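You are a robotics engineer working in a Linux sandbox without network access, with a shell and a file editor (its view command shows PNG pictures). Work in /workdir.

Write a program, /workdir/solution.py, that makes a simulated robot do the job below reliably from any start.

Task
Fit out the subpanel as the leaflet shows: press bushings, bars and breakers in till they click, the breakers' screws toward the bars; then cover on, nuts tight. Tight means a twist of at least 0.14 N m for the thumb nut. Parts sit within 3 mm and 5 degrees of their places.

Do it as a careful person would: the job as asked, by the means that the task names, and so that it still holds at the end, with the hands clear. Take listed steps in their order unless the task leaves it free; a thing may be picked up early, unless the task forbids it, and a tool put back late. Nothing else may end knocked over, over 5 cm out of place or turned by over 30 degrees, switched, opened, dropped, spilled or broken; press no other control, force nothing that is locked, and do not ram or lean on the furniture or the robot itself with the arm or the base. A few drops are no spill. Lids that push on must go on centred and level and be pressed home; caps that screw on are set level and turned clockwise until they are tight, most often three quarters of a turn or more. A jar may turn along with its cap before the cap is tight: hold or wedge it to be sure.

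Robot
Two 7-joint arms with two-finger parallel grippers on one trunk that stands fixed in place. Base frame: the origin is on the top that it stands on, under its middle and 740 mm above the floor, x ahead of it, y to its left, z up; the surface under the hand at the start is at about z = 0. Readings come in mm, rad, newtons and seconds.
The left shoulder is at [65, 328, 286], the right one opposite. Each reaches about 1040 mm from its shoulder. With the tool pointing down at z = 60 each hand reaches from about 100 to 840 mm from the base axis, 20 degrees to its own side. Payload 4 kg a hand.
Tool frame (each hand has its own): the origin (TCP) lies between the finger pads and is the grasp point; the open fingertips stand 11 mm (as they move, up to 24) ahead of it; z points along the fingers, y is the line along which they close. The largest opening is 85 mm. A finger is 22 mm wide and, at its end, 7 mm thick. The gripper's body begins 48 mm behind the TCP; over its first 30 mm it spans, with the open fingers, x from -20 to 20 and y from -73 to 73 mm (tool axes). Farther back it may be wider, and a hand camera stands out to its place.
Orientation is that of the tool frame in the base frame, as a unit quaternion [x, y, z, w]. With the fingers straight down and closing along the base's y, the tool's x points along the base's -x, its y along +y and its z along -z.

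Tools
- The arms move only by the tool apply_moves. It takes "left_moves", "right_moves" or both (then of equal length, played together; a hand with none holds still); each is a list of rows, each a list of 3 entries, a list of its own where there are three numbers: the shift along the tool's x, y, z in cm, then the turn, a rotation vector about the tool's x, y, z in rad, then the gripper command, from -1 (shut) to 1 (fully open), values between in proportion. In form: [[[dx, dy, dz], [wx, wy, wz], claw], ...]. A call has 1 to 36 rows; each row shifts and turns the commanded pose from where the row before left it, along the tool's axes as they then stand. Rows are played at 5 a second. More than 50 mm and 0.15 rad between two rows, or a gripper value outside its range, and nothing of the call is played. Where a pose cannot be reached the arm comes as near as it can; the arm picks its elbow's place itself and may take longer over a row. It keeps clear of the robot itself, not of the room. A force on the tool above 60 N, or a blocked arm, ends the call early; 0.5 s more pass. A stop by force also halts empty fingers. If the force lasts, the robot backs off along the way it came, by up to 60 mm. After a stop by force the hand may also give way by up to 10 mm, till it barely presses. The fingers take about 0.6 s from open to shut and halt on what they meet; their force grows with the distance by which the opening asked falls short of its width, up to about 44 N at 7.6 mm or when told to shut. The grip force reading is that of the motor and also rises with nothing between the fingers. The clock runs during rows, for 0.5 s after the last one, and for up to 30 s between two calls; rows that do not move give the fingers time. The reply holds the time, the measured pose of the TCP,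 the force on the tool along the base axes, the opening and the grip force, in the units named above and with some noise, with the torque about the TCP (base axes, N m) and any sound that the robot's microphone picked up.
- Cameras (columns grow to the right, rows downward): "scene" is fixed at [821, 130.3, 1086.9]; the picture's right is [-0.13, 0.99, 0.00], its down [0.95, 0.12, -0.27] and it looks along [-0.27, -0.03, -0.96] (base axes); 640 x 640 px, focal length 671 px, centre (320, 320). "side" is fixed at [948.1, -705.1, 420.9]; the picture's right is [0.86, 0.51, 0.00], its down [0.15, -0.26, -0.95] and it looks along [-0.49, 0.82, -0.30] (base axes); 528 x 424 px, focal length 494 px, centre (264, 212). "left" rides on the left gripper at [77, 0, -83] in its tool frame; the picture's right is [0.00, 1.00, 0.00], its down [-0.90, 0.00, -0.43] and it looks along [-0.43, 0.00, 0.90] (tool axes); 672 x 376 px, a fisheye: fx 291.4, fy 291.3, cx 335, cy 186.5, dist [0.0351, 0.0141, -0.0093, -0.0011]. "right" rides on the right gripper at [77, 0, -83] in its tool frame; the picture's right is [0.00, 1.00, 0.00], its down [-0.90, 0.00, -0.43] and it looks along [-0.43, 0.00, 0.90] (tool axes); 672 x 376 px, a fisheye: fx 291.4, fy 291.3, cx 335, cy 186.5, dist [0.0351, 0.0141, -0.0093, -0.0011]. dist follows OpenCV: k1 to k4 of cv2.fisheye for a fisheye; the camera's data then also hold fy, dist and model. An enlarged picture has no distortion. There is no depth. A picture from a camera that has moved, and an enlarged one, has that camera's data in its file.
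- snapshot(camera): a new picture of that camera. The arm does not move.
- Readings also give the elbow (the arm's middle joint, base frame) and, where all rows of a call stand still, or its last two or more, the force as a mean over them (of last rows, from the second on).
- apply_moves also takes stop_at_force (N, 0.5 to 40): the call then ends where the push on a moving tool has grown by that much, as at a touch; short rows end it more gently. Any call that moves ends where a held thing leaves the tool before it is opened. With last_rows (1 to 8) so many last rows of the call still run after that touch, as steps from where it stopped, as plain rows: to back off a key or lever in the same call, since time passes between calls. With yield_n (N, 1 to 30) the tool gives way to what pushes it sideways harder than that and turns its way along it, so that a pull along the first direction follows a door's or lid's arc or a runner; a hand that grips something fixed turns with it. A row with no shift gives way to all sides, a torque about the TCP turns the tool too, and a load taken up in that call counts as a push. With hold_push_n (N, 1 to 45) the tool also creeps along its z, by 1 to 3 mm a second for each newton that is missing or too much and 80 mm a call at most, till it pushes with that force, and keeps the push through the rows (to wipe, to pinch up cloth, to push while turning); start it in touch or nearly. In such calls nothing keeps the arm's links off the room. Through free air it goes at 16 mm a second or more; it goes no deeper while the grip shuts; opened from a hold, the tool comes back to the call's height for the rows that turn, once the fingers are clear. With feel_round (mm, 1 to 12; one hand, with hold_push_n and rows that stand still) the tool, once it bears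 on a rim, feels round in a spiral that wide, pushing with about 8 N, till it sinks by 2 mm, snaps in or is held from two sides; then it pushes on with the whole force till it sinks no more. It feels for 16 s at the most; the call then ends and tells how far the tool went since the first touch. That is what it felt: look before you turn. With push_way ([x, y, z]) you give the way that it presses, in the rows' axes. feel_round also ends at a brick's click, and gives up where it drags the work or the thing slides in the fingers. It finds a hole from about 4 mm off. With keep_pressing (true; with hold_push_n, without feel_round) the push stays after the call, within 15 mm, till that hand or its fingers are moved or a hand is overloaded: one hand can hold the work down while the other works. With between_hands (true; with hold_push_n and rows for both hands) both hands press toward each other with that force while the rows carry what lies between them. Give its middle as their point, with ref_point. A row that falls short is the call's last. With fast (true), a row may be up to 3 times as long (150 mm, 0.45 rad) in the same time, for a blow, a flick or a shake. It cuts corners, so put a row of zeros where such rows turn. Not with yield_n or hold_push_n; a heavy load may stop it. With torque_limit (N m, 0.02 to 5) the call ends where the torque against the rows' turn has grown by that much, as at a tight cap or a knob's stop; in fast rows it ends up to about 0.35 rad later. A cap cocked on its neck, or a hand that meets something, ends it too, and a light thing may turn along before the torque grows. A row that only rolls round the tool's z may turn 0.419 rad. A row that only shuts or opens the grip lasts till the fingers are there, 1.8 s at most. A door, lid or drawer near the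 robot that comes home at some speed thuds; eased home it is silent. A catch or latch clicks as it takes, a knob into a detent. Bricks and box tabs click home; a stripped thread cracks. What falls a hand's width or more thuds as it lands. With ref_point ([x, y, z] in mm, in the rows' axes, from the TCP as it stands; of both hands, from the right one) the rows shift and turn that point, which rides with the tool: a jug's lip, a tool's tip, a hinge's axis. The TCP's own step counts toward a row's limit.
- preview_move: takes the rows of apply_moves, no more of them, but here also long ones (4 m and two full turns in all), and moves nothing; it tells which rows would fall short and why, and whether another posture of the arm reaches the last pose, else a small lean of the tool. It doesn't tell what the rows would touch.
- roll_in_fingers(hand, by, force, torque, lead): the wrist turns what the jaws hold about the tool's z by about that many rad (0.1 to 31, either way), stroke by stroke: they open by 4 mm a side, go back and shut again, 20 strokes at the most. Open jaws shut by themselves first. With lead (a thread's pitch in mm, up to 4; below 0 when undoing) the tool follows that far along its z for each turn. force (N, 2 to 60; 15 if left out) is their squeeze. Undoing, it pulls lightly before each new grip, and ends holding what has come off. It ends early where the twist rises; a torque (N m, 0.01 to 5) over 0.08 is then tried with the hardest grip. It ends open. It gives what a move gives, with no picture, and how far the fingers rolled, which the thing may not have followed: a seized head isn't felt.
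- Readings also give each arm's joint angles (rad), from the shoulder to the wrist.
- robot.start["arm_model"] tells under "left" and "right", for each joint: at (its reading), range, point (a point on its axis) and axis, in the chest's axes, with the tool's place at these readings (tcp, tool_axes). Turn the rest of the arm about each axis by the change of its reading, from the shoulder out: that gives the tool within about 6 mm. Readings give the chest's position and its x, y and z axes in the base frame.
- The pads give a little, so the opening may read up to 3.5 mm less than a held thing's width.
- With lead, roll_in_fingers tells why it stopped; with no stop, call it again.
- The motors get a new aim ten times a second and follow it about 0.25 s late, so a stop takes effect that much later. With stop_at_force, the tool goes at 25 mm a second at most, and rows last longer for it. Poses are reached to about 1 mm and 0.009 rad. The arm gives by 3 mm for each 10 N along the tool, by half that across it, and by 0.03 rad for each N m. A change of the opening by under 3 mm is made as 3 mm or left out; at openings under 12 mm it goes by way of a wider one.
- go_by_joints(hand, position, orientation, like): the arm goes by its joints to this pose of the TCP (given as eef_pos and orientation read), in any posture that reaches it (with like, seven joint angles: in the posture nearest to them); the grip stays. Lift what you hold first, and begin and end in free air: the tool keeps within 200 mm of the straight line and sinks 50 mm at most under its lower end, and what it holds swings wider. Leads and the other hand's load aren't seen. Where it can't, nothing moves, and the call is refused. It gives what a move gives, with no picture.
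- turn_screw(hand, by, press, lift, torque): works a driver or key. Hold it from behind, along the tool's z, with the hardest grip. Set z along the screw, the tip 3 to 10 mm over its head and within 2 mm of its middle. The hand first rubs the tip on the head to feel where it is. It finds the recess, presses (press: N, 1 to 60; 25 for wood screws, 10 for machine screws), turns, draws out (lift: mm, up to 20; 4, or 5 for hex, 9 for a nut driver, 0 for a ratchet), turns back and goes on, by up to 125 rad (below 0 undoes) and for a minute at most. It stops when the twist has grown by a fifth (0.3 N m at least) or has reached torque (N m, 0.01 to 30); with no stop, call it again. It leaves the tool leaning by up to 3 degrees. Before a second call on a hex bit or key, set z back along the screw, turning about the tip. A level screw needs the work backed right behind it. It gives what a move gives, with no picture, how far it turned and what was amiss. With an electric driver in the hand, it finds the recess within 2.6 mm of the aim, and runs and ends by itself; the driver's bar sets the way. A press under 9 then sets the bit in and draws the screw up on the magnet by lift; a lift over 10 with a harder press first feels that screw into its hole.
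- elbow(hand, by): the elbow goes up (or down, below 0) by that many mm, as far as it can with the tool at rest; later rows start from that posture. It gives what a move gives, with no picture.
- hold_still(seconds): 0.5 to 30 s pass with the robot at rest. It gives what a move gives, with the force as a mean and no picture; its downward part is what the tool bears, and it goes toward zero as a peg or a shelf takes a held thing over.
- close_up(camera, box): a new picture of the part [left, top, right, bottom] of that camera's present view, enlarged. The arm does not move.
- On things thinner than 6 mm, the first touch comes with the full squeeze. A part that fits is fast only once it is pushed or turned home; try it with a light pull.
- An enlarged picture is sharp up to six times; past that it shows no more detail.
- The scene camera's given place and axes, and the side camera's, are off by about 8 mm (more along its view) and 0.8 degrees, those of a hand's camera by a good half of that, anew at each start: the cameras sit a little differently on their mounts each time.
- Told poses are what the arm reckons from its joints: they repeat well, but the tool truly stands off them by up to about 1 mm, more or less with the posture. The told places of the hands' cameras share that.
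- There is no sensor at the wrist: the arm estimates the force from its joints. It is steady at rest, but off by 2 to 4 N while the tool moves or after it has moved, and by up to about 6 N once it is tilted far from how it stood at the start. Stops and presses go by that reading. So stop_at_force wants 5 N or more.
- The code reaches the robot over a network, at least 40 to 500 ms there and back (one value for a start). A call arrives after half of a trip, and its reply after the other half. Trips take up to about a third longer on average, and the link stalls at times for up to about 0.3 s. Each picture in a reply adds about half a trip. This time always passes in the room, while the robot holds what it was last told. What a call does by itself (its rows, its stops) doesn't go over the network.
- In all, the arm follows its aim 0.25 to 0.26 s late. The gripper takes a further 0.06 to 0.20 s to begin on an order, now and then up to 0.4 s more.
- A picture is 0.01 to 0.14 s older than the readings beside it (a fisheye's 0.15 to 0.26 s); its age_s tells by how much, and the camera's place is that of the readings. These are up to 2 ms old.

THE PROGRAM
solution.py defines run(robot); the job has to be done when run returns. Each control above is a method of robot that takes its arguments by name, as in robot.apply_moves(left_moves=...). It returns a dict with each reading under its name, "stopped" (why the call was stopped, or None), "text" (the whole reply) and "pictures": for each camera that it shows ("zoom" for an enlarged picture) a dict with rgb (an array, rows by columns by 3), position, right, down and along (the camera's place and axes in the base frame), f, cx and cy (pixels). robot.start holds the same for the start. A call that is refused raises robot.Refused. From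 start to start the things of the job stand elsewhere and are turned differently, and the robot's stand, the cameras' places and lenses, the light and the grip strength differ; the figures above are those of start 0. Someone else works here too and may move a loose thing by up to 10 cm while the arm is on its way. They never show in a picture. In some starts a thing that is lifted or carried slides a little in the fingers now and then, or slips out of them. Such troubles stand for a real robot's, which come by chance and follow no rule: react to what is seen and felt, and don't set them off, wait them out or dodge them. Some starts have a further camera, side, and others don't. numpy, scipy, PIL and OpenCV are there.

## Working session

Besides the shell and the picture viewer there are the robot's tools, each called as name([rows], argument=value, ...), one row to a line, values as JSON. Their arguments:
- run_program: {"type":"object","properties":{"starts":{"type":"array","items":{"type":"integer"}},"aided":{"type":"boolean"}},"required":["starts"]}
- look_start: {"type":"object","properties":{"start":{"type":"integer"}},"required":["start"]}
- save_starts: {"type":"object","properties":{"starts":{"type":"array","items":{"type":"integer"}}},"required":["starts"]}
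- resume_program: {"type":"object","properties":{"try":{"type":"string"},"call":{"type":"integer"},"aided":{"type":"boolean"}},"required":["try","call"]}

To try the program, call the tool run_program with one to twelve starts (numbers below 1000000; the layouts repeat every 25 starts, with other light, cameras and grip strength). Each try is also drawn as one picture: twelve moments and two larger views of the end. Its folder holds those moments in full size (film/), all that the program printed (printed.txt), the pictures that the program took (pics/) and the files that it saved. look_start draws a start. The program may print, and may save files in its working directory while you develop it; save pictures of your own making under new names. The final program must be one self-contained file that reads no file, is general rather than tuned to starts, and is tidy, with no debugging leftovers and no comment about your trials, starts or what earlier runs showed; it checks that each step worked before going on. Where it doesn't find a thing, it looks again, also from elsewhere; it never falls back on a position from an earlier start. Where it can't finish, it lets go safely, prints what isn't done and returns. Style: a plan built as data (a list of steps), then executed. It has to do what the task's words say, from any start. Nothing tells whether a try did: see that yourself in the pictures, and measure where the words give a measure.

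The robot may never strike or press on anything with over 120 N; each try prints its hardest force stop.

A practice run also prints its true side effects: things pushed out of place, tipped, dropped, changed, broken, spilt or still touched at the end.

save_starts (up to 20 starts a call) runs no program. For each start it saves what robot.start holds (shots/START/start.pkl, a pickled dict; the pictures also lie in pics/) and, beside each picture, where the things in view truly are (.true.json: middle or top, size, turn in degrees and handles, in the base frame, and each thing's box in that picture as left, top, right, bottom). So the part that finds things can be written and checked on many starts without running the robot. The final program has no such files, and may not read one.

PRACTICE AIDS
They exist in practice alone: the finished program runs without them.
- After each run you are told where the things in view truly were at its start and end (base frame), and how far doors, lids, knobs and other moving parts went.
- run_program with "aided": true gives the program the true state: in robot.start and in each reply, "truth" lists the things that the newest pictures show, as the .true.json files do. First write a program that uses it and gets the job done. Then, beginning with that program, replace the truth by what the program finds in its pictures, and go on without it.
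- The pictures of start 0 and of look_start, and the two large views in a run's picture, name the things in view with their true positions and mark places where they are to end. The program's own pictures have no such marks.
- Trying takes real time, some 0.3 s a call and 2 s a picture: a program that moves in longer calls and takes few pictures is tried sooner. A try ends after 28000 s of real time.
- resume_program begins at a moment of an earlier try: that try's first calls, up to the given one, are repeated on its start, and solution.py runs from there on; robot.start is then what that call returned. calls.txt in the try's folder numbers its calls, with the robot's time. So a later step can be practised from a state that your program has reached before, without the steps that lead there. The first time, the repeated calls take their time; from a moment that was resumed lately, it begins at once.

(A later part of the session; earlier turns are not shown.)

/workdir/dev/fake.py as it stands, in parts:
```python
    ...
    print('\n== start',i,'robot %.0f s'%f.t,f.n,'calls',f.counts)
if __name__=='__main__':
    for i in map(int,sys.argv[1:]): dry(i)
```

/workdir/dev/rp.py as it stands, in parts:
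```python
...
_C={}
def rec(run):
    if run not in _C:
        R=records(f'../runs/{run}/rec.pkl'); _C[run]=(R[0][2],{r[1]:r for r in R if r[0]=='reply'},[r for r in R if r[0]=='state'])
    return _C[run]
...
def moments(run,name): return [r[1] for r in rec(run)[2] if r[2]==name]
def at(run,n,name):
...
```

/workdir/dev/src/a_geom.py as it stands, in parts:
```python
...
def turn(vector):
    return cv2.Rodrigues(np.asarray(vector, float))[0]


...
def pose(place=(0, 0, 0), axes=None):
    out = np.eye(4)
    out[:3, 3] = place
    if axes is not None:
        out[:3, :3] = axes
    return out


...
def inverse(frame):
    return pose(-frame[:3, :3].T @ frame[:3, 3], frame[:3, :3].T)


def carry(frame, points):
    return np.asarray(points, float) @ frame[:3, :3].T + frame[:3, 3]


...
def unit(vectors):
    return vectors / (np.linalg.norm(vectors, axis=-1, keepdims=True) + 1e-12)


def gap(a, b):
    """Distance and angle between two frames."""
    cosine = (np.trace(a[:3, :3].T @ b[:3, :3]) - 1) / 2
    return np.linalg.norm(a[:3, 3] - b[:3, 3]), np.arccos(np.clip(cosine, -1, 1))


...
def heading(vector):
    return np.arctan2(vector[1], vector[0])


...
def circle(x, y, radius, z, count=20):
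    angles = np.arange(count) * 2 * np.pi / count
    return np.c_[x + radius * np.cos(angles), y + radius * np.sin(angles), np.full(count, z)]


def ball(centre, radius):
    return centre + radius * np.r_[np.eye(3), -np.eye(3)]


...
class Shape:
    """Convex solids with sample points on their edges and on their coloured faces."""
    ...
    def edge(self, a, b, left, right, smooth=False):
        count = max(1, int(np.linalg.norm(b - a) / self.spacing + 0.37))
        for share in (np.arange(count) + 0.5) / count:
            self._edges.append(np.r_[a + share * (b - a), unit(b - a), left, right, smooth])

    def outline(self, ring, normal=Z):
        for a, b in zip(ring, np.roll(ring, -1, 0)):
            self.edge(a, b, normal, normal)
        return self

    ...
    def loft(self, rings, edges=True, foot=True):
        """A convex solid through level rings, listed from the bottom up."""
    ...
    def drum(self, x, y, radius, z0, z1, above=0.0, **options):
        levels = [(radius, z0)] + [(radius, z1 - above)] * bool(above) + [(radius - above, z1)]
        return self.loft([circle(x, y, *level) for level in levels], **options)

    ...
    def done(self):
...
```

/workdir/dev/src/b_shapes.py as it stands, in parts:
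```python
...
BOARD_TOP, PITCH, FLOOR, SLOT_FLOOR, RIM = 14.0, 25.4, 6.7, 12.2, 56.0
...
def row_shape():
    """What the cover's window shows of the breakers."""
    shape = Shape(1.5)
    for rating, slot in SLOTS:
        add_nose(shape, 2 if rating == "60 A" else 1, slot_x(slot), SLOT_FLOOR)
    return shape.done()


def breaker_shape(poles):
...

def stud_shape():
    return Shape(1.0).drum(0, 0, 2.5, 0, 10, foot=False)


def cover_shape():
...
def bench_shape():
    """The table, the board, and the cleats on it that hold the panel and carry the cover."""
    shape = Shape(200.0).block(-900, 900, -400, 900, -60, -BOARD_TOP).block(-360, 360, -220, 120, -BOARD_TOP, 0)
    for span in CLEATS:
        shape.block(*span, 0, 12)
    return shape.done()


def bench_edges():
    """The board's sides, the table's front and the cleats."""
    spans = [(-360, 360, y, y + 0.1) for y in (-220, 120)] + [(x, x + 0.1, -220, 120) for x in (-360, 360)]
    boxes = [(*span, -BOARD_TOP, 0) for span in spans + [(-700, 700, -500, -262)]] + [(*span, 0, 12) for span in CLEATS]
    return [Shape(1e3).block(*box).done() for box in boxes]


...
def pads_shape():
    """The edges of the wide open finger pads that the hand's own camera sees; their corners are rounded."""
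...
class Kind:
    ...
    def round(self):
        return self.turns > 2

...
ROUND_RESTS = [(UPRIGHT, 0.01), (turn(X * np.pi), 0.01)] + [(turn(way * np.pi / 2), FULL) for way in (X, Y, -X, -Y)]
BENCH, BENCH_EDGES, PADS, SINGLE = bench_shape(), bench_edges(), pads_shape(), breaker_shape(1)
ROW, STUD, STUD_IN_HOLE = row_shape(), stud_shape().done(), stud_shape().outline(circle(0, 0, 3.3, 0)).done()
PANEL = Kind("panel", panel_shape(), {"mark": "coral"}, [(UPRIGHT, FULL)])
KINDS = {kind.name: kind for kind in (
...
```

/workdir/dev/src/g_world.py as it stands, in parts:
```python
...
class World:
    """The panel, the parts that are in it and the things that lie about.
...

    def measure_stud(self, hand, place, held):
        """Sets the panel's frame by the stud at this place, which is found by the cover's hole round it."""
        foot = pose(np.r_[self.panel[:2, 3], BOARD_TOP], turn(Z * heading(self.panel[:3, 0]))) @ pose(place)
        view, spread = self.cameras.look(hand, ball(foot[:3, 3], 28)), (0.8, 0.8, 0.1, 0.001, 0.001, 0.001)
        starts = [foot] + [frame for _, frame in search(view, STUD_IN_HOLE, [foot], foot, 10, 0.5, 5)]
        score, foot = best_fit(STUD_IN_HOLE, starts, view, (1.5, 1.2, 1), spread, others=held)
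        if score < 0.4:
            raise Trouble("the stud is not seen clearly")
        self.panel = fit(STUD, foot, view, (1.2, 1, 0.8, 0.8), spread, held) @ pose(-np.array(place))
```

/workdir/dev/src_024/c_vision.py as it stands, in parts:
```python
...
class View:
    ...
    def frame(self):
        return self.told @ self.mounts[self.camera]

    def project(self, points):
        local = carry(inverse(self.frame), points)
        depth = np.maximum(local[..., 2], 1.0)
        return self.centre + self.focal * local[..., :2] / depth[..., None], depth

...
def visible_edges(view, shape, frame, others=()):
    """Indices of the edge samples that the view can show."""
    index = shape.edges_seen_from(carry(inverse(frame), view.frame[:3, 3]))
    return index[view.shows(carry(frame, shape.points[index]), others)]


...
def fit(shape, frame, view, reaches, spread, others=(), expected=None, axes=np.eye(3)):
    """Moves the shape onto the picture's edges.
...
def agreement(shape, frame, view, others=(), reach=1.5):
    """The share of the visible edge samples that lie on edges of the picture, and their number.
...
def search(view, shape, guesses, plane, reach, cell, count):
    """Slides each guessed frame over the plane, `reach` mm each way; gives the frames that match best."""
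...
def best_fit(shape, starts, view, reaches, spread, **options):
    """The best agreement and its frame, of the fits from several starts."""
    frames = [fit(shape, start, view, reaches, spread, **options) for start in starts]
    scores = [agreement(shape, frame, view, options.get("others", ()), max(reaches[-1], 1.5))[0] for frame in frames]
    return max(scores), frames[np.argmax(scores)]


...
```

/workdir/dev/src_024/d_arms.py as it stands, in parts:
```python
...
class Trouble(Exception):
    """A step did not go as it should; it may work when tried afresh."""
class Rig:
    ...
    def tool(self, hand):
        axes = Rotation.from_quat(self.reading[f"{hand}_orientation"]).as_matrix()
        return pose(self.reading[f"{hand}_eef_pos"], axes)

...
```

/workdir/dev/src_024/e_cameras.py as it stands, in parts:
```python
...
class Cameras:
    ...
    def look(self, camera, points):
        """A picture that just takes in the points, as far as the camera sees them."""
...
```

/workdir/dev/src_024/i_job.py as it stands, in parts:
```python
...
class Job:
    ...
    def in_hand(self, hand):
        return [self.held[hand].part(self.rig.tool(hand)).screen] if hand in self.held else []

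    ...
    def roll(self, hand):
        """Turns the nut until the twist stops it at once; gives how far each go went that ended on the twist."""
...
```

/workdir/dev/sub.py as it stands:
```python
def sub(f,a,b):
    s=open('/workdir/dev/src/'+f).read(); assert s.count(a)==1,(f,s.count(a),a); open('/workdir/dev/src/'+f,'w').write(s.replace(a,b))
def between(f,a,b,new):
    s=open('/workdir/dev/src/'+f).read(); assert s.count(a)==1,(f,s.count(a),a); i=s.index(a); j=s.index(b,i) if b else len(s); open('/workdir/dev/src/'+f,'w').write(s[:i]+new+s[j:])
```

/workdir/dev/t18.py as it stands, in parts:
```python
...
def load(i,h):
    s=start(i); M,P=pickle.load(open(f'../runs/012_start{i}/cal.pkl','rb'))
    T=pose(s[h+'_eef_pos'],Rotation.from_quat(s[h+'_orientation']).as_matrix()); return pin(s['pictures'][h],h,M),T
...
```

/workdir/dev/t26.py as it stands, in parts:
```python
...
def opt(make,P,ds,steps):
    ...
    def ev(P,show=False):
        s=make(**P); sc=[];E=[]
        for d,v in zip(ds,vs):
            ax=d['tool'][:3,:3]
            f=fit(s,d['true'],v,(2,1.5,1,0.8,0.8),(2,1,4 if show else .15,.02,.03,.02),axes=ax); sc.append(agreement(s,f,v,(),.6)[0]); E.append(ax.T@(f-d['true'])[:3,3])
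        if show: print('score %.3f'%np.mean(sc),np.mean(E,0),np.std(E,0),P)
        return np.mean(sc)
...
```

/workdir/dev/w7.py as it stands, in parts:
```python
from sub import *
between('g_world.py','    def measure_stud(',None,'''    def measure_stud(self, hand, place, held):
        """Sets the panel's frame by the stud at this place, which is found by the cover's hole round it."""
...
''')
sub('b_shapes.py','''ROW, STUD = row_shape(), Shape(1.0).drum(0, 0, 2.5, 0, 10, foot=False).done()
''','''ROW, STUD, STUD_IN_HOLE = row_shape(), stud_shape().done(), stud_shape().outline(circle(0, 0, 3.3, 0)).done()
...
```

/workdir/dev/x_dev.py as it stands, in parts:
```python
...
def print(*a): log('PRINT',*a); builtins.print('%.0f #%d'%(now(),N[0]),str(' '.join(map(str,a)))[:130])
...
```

View /workdir/dev/a.png

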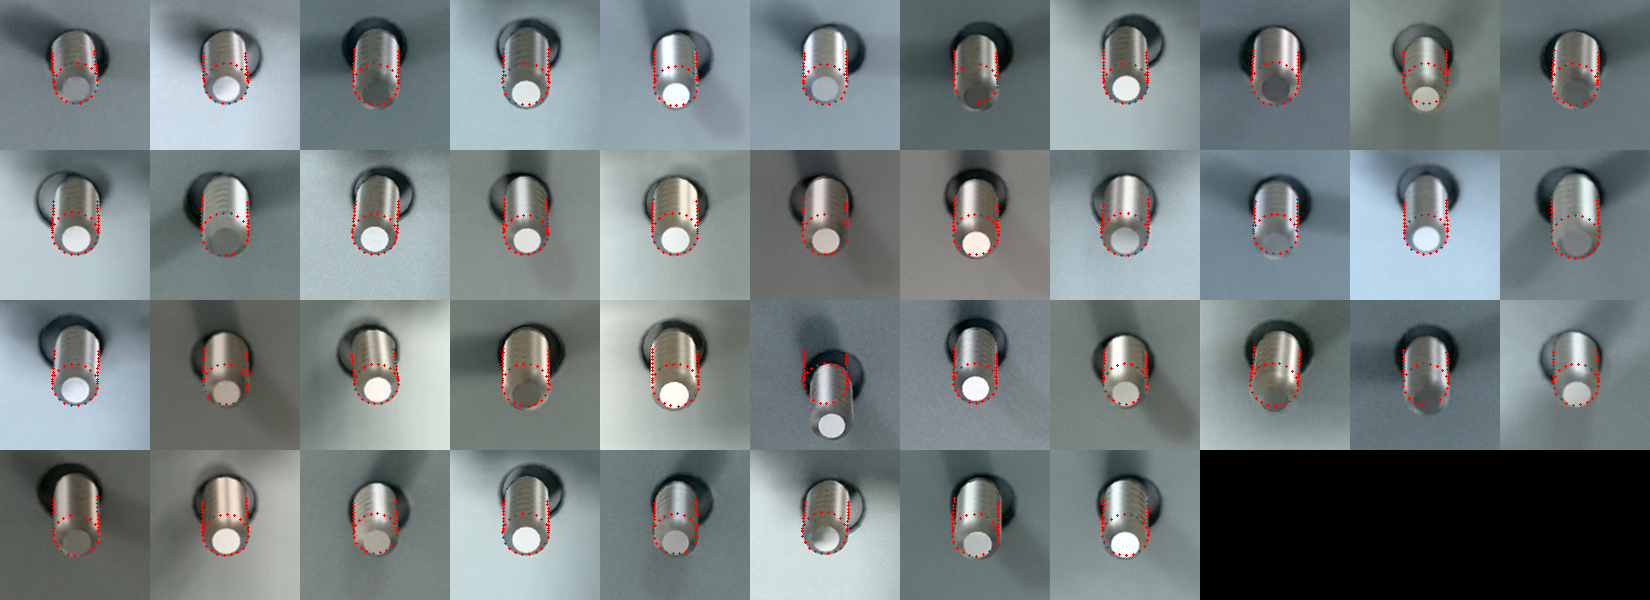

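```bash
cd /workdir/dev; cat lib.py | head -40; cat > t70.py <<'E'
from rp import *
from rp import _C
import re,pickle
out=[]
for run in sorted(r for r in os.listdir('../runs') if re.match('02[34]',r)):
  R=rec(run)[1]
  for n in moments(run,'measure_stud'):
    j=at(run,n,'measure_stud'); hand,place=j.args[:2]; W=j.world; held=j.in_hand(hand); p0=W.panel; j.rig.robot.n+=1
    try: W.measure_stud(hand,place,held)
    except Trouble as e: print(e)
    v=j.views[-1]
    ks=[m for m in R if m>n and R[m][2]=='roll_in_fingers']
    if not ks: continue
    x=R[ks[0]-1][3]; tool=pose(x[hand+'_eef_pos'],Rotation.from_quat(x[hand+'_orientation']).as_matrix()); went=carry(tool@inverse(j.held[hand].frame),0*Z)
    out.append(dict(run=run,n=n,hand=hand,place=place,p0=p0,p1=W.panel,view=v,held=held,went=went,tool=tool,calls=ks[0]-n))
  _C.clear()
pickle.dump(out,open('studs.pkl','wb')); print(len(out))
E
OMP_NUM_THREADS=1 python t70.py; ls -la studs.pkl
```

```text
import glob,pickle,json,sys,time,os
from PIL import Image
for _f in sorted(glob.glob('/workdir/dev/src/*.py')): exec(compile(open(_f).read(),_f,'exec'))
np.set_printoptions(precision=2,suppress=True,linewidth=170)
def start(i): return pickle.load(open(f'/workdir/shots/{i}/start.pkl','rb'))
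def truth(i):
    th={}
    for f in sorted(glob.glob(f'/workdir/shots/{i}/pics/*.true.json')):
        for t in json.load(open(f))['things']:
            th.setdefault((t['name'],tuple(t['centre'])),dict(t,cams=[]))['cams'].append(f.split('_')[-1].split('.')[0])
    return list(th.values())
def true_panel(i):
    c=[t for t in truth(i) if 'cover' in t['name']][0]
    for yaw in (c['yaw']-90,c['yaw']+90):
        if 0<yaw%360<180: return pose(c['centre'],turn(Z*yaw*DEG))@pose([252,20,-22])
def draw(v,items,up=1,gam=.7,others=()):
    im=(255*(cv2.resize(v.rgb,None,fx=up,fy=up,interpolation=cv2.INTER_CUBIC)/255.)**gam).astype(np.uint8)
    for it in items:
        shape,frame=it[:2]
        i=visible_edges(v,shape,frame,others); uv=v.project(carry(frame,shape.points[i]))[0]
        for u in (uv+.5)*up-.5: cv2.circle(im,tuple(np.round(u*16).astype(int)),12,(255,0,255),-1,cv2.LINE_AA,4)
        if len(it)>2 and len(uv): cv2.putText(im,it[2],(int(uv[:,0].min()*up),int(uv[:,1].min()*up-3)),0,.45,(0,0,0),3); cv2.putText(im,it[2],(int(uv[:,0].min()*up),int(uv[:,1].min()*up-3)),0,.45,(255,255,0),1)
    return im
def grid(ims,n,out='a.png',scale=1):
    H=max(i.shape[0] for i in ims); W=max(i.shape[1] for i in ims)
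    o=np.zeros(((len(ims)+n-1)//n*H,n*W,3),np.uint8)
    for k,i in enumerate(ims): o[k//n*H:k//n*H+i.shape[0],k%n*W:k%n*W+i.shape[1]]=i
    if scale!=1: o=cv2.resize(o,None,fx=scale,fy=scale,interpolation=cv2.INTER_AREA)
    Image.fromarray(o).save(out)
def records(f):
    out=[]
    with open(f,'rb') as h:
        while True:
            try: d=pickle.load(h)
            except EOFError: break
            out+=d if isinstance(d,list) else [d]
    return out
def view_of(d,mounts):
    p=dict(d['pic'])
    if 'jpg' in p: p['rgb']=cv2.imdecode(p['jpg'],1)
41
-rw-r--r-- 1 agent agent 296435983 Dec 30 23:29 studs.pkl
```

```bash
cd /workdir/dev; cat > t71.py <<'E'
from lib import *
import pickle
D=pickle.load(open('studs.pkl','rb'))
np.set_printoptions(precision=2)
# rectified side-view averages: sample the picture on the plane through the stud's axis, perpendicular to the lateral direction
def mk(h1,h2,r2,base=True):
    s=Shape(0.7).loft([circle(0,0,r,z) for r,z in ((2.5,-2),(2.5,h1),(r2,h2))],edges=False)
    rings=[circle(0,0,r,z) for r,z in ((2.5,0),(2.5,h1),(r2,h2),(2.5,-2))]
    n=unit((rings[0]+np.roll(rings[0],-1,0))*[1,1,0]); 
    ch=unit(n*(h2-h1)+Z*(2.5-r2))
    for k in range(20):
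        s.edge(rings[0][k],rings[1][k],n[k-1],n[k],True)
        s.edge(rings[1][k],rings[1][(k+1)%20],n[k],ch[k],True)
        if base: s.edge(rings[3][k],rings[3][(k+1)%20],n[k],n[k])
    return s.outline(rings[2]).done()
spread=(1.5,1.5,0.05,0.001,0.001,0.001)
def run(shape,show=False):
    E=[];S=[];ims=[]
    for d in D:
        v=d['view']; foot=d['p1']@pose(d['place']); foot[:2,3]=d['went'][:2]
        starts=[foot]+[f for _,f in search(v,shape,[foot],foot,3,0.25,3)]
        s,f=best_fit(shape,starts,v,(1,0.8,0.6,0.5,0.5),spread)
        s=agreement(shape,f,v,(),0.5)[0]
        E.append((d['tool'][:3,:3].T@(d['went']-f[:3,3]))[:2]); S.append(s)
        if show:
            im=v.rgb.copy(); px,_=v.project(carry(f,shape.points[visible_edges(v,shape,f)]))
            for a,b in px: cv2.circle(im,(int(a),int(b)),0,(255,0,0),-1)
            c=px.mean(0).astype(int); ims.append(np.array(Image.fromarray(im).crop((c[0]-75,c[1]-75,c[0]+75,c[1]+75))))
    if show:
        ims+=[ims[0]*0]*(-len(ims)%11)
        Image.fromarray(np.vstack([np.hstack(ims[k:k+11]) for k in range(0,len(ims),11)])).save('a.png')
    return np.array(E),np.array(S)
if __name__=='__main__':
  d=D[0]; print([round(np.degrees(np.arccos(unit(d['view'].frame[:3,3]-d['went'])[2]))) for d in D])
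  for h2 in (10,11,12,13):
    for dh in (1,1.7,2.5):
        E,S=run(mk(h2-dh,h2,1.5)); print(h2,dh,'score %.3f'%S.mean(),'mean',E.mean(0),'sd',E.std(0))
E
OMP_NUM_THREADS=1 python t71.py
```

```text
[22, 22, 24, 24, 23, 23, 23, 22, 22, 23, 23, 22, 23, 23, 24, 23, 24, 95, 24, 24, 24, 24, 23, 24, 23, 24, 24, 23, 23, 22, 24, 24, 24, 26, 24, 23, 23, 22, 22, 24, 25]
10 1 score 0.752 mean [-0.08 -0.06] sd [0.47 0.44]
10 1.7 score 0.759 mean [ 0.01 -0.06] sd [0.5  0.44]
10 2.5 score 0.754 mean [ 0.02 -0.06] sd [0.5  0.44]
11 1 score 0.742 mean [-0.45 -0.06] sd [0.49 0.44]
11 1.7 score 0.759 mean [-0.33 -0.06] sd [0.53 0.44]
11 2.5 score 0.754 mean [-0.31 -0.07] sd [0.51 0.44]
12 1 score 0.739 mean [-0.93 -0.06] sd [0.58 0.44]
12 1.7 score 0.753 mean [-0.79 -0.06] sd [0.56 0.44]
12 2.5 score 0.745 mean [-0.76 -0.06] sd [0.59 0.44]
13 1 score 0.734 mean [-1.35 -0.06] sd [0.64 0.45]
13 1.7 score 0.749 mean [-1.26 -0.06] sd [0.64 0.45]
13 2.5 score 0.747 mean [-1.21 -0.06] sd [0.66 0.44]
```

```bash
cd /workdir/dev; cat > t72.py <<'E'
from t71 import *
E,S=run(mk(8.8,10.5,1.5),True)
for d,e,s in zip(D,E,S): print(d['run'][2:],d['n'],e,'%.2f'%s,d['calls'])
E
OMP_NUM_THREADS=1 python t72.py | awk '{printf "%s | ", $0; if (NR%3==0) print ""}'
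```

```text
/workdir/dev/t71.py:28: RuntimeWarning: Mean of empty slice.
  c=px.mean(0).astype(int); ims.append(np.array(Image.fromarray(im).crop((c[0]-75,c[1]-75,c[0]+75,c[1]+75))))
numpy/_core/_methods.py:136: RuntimeWarning: invalid value encountered in divide
  ret = um.true_divide(
/workdir/dev/t71.py:28: RuntimeWarning: invalid value encountered in cast
  c=px.mean(0).astype(int); ims.append(np.array(Image.fromarray(im).crop((c[0]-75,c[1]-75,c[0]+75,c[1]+75))))
/workdir/dev/t71.py:28: RuntimeWarning: overflow encountered in scalar subtract
  c=px.mean(0).astype(int); ims.append(np.array(Image.fromarray(im).crop((c[0]-75,c[1]-75,c[0]+75,c[1]+75))))
Traceback (most recent call last):
  File "/workdir/dev/t72.py", line 2, in <module>
    E,S=run(mk(8.8,10.5,1.5),True)
        ~~~^^^^^^^^^^^^^^^^^^^^^^^
  File "/workdir/dev/t71.py", line 28, in run
    c=px.mean(0).astype(int); ims.append(np.array(Image.fromarray(im).crop((c[0]-75,c[1]-75,c[0]+75,c[1]+75))))
                                                  ~~~~~~~~~~~~~~~~~~~~~~~~^^^^^^^^^^^^^^^^^^^^^^^^^^^^^^^^^^^
ValueError: Coordinate 'right' is less than 'left'
```

View /workdir/dev/a.png

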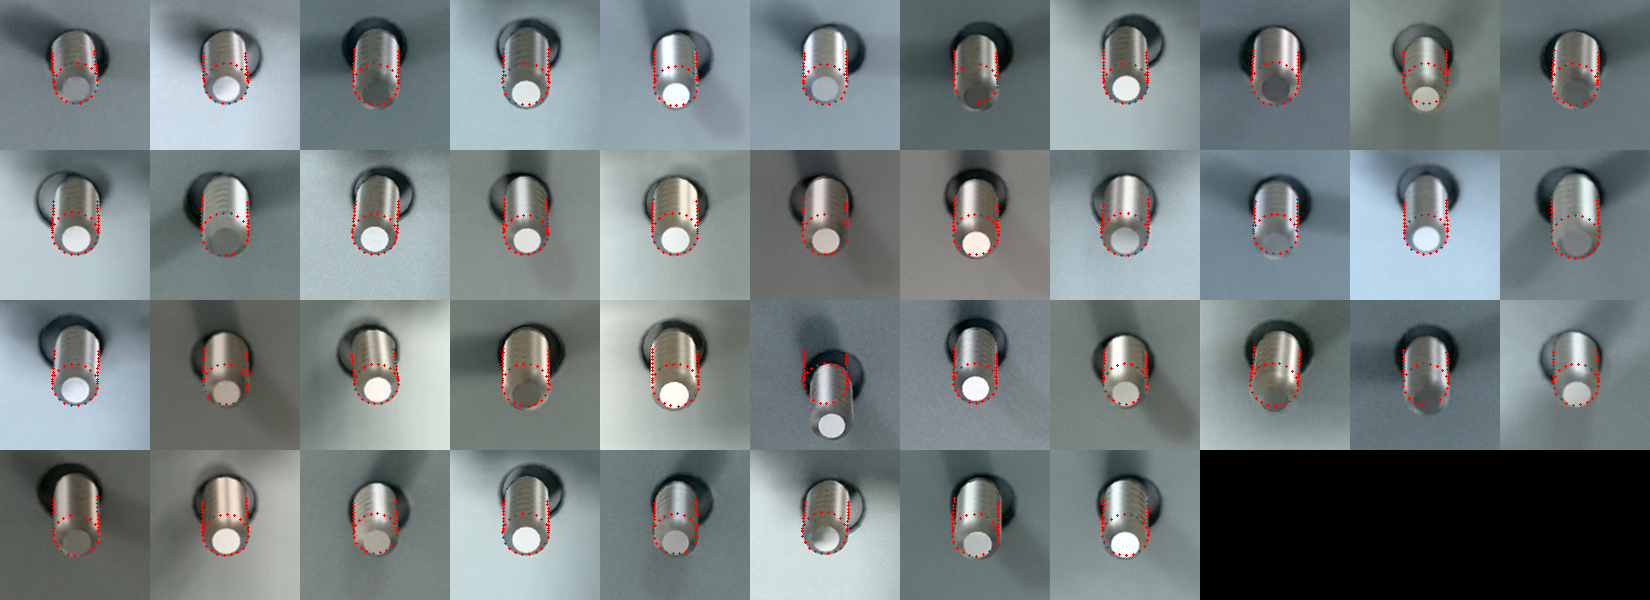

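```bash
cd /workdir/dev; cat sub.py; python - <<'E'
from sub import *
sub('b_shapes.py','''def stud_shape():
    return Shape(1.0).drum(0, 0, 2.5, 0, 10, foot=False)
''','''def stud_shape():
    """The stud from its post up to its chamfered tip; z counts from the cover's top."""
    return Shape(0.7).loft([circle(0, 0, *level) for level in ((2.5, -2), (2.5, 8.7), (1.5, 10.4))]).done()
''')
sub('b_shapes.py','''BENCH, BENCH_EDGES, PADS, SINGLE = bench_shape(), bench_edges(), pads_shape(), breaker_shape(1)
ROW, STUD, STUD_IN_HOLE = row_shape(), stud_shape().done(), stud_shape().outline(circle(0, 0, 3.3, 0)).done()
''','''BENCH, BENCH_EDGES, PADS, SINGLE = bench_shape(), bench_edges(), pads_shape(), breaker_shape(1)
ROW, STUD = row_shape(), stud_shape()
''')
between('g_world.py','    def measure_stud','zzzz','') if 0 else None
s=open('src/g_world.py').read(); k=s.index('    def measure_stud')
open('src/g_world.py','w').write(s[:k]+'''    def measure_stud(self, hand, place, held):
        """Sets the panel's frame by the stud at this place."""
        foot = pose(np.r_[self.panel[:2, 3], BOARD_TOP], turn(Z * heading(self.panel[:3, 0]))) @ pose(place)
        view, spread = self.cameras.look(hand, ball(foot[:3, 3], 28)), (1.5, 1.5, 0.05, 0.001, 0.001, 0.001)
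        starts = [foot] + [frame for _, frame in search(view, STUD, [foot], foot, 10, 0.25, 8)]
        frames = [fit(STUD, start, view, (1, 0.8, 0.6, 0.5, 0.5), spread, held) for start in starts]
        scores = [agreement(STUD, frame, view, held, 0.5)[0] for frame in frames]
        if max(scores) < 0.4:
            raise Trouble("the stud is not seen clearly")
        self.panel = frames[np.argmax(scores)] @ pose(-np.array(place))
''')
E
cat > t73.py <<'E'
from lib import *
import lib,pickle,types
D=pickle.load(open('studs.pkl','rb')); ims=[]; E=[]
for d in D:
    v=d['view']; W=types.SimpleNamespace(panel=d['p0'],cameras=types.SimpleNamespace(look=lambda *a:v))
    ag=agreement; sc=[]
    lib.agreement=lambda s,f,*a:(sc.append((ag(s,f,*a)[0],f)),(sc[-1][0],0))[1]
    t=time.time()
    try: World.measure_stud(W,d['hand'],d['place'],d['held'])
    except Trouble as e: print(e)
    lib.agreement=ag
    f=W.panel@pose(d['place']); e=(d['tool'][:3,:3].T@(d['went']-f[:3,3]))[:2]; E.append(e)
    rival=max([s for s,g in sc if gap(f,g)[0]>0.8],default=0)
    print(d['run'][2:],d['n'],e,'%.2f/%.2f'%(max(s for s,_ in sc),rival),'%.1f'%gap(W.panel,d['p0'])[0],d['calls'])
    im=v.rgb.copy(); px,_=v.project(carry(f,STUD.points[visible_edges(v,STUD,f)]))
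    for a,b in px: cv2.circle(im,(int(a),int(b)),0,(255,0,0),-1)
    c=px.mean(0).astype(int); ims.append(np.array(Image.fromarray(im).crop((c[0]-75,c[1]-75,c[0]+75,c[1]+75))))
ims+=[ims[0]*0]*(-len(ims)%11)
Image.fromarray(np.vstack([np.hstack(ims[k:k+11]) for k in range(0,len(ims),11)])).save('a.png')
E=np.array(E); E=E[np.abs(E).max(1)<20]; print(E.mean(0),E.std(0),time.time()-t)
E
OMP_NUM_THREADS=1 python t73.py | awk '{printf "%s | ", $0; if (NR%3==0) print ""}'
```

```text
def sub(f,a,b):
    s=open('/workdir/dev/src/'+f).read(); assert s.count(a)==1,(f,s.count(a),a); open('/workdir/dev/src/'+f,'w').write(s.replace(a,b))
def between(f,a,b,new):
    s=open('/workdir/dev/src/'+f).read(); assert s.count(a)==1,(f,s.count(a),a); i=s.index(a); j=s.index(b,i) if b else len(s); open('/workdir/dev/src/'+f,'w').write(s[:i]+new+s[j:])
3_start12 636 [ 0.   -0.42] 0.74/0.32 2.1 8 | 3_start12 664 [-0.32 -0.19] 0.85/0.27 0.4 8 | 3_start13 527 [-0.39 -0.64] 0.77/0.51 1.1 8 | 
3_start13 579 [-0.63 -0.68] 0.83/0.33 1.5 8 | 3_start14 531 [-0.44  0.04] 0.75/0.46 0.8 17 | 3_start14 567 [-0.34  0.5 ] 0.80/0.33 1.9 8 | 
3_start15 564 [-0.24 -0.16] 0.77/0.47 2.0 8 | 3_start15 592 [-0.51 -0.4 ] 0.80/0.40 1.0 8 | 3_start16 642 [-0.15 -0.03] 0.76/0.31 0.8 8 | 
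3_start16 690 [-0.93  0.56] 0.70/0.20 0.8 26 | 3_start17 654 [0.34 0.  ] 0.74/0.31 1.3 8 | 3_start17 682 [ 0.34 -0.93] 0.82/0.57 0.7 8 | 
3_start2 905 [ 0.25 -0.08] 0.76/0.37 1.1 8 | 3_start2 934 [-0.14 -0.12] 0.83/0.44 2.3 8 | 3_start3 705 [0.25 0.04] 0.77/0.35 1.7 8 | 
3_start3 735 [-0.11  0.02] 0.83/0.36 0.7 8 | 3_start9 521 [-0.72  0.6 ] 0.78/0.23 0.7 8 | 3_start9 572 [ 589.42 -575.48] 0.79/0.59 1.1 53 | 
3_start9 617 [-0.41 -0.29] 0.74/0.60 1.8 8 | 4_start26 737 [-0.01 -0.43] 0.66/0.36 2.7 8 | 4_start26 765 [-0.29 -0.39] 0.76/0.36 4.4 17 | 
4_start27 620 [0.23 0.18] 0.69/0.32 1.3 8 | 4_start27 652 [ 0.06 -0.13] 0.83/0.48 2.4 8 | 4_start29 589 [-0.37  0.27] 0.74/0.29 2.4 8 | 
4_start29 619 [0.35 0.5 ] 0.78/0.52 1.2 14 | 4_start30 754 [0.92 0.09] 0.79/0.41 3.0 8 | 4_start30 782 [0.23 0.02] 0.83/0.29 2.8 8 | 
4_start31 571 [-0.44 -1.12] 0.73/0.55 2.2 17 | 4_start31 609 [-0.67 -0.76] 0.78/0.39 0.6 17 | 4_start32 496 [-0.18 -0.38] 0.76/0.40 3.5 8 | 
4_start32 526 [ 0.96 -0.06] 0.68/0.36 3.8 35 | 4_start41 581 [-0.68 -0.36] 0.76/0.34 2.7 8 | 4_start41 624 [-0.63 -0.2 ] 0.67/0.53 2.1 8 | 
4_start45 566 [0.77 0.18] 0.76/0.31 1.1 8 | 4_start45 596 [-0.18 -0.24] 0.76/0.33 0.7 8 | 4_start47 575 [ 0.36 -0.03] 0.78/0.41 2.8 11 | 
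4_start47 608 [-0.31 -0.19] 0.84/0.36 1.5 8 | 4_start48 602 [-0.84  0.75] 0.81/0.38 3.3 8 | 4_start48 633 [-0.64 -0.07] 0.83/0.30 4.0 8 | 
4_start49 556 [0.1  0.94] 0.79/0.27 3.2 8 | 4_start49 584 [-0.26  0.59] 0.77/0.48 2.9 8 | [-0.14 -0.08] [0.45 0.44] 0.7822127342224121 | 
```

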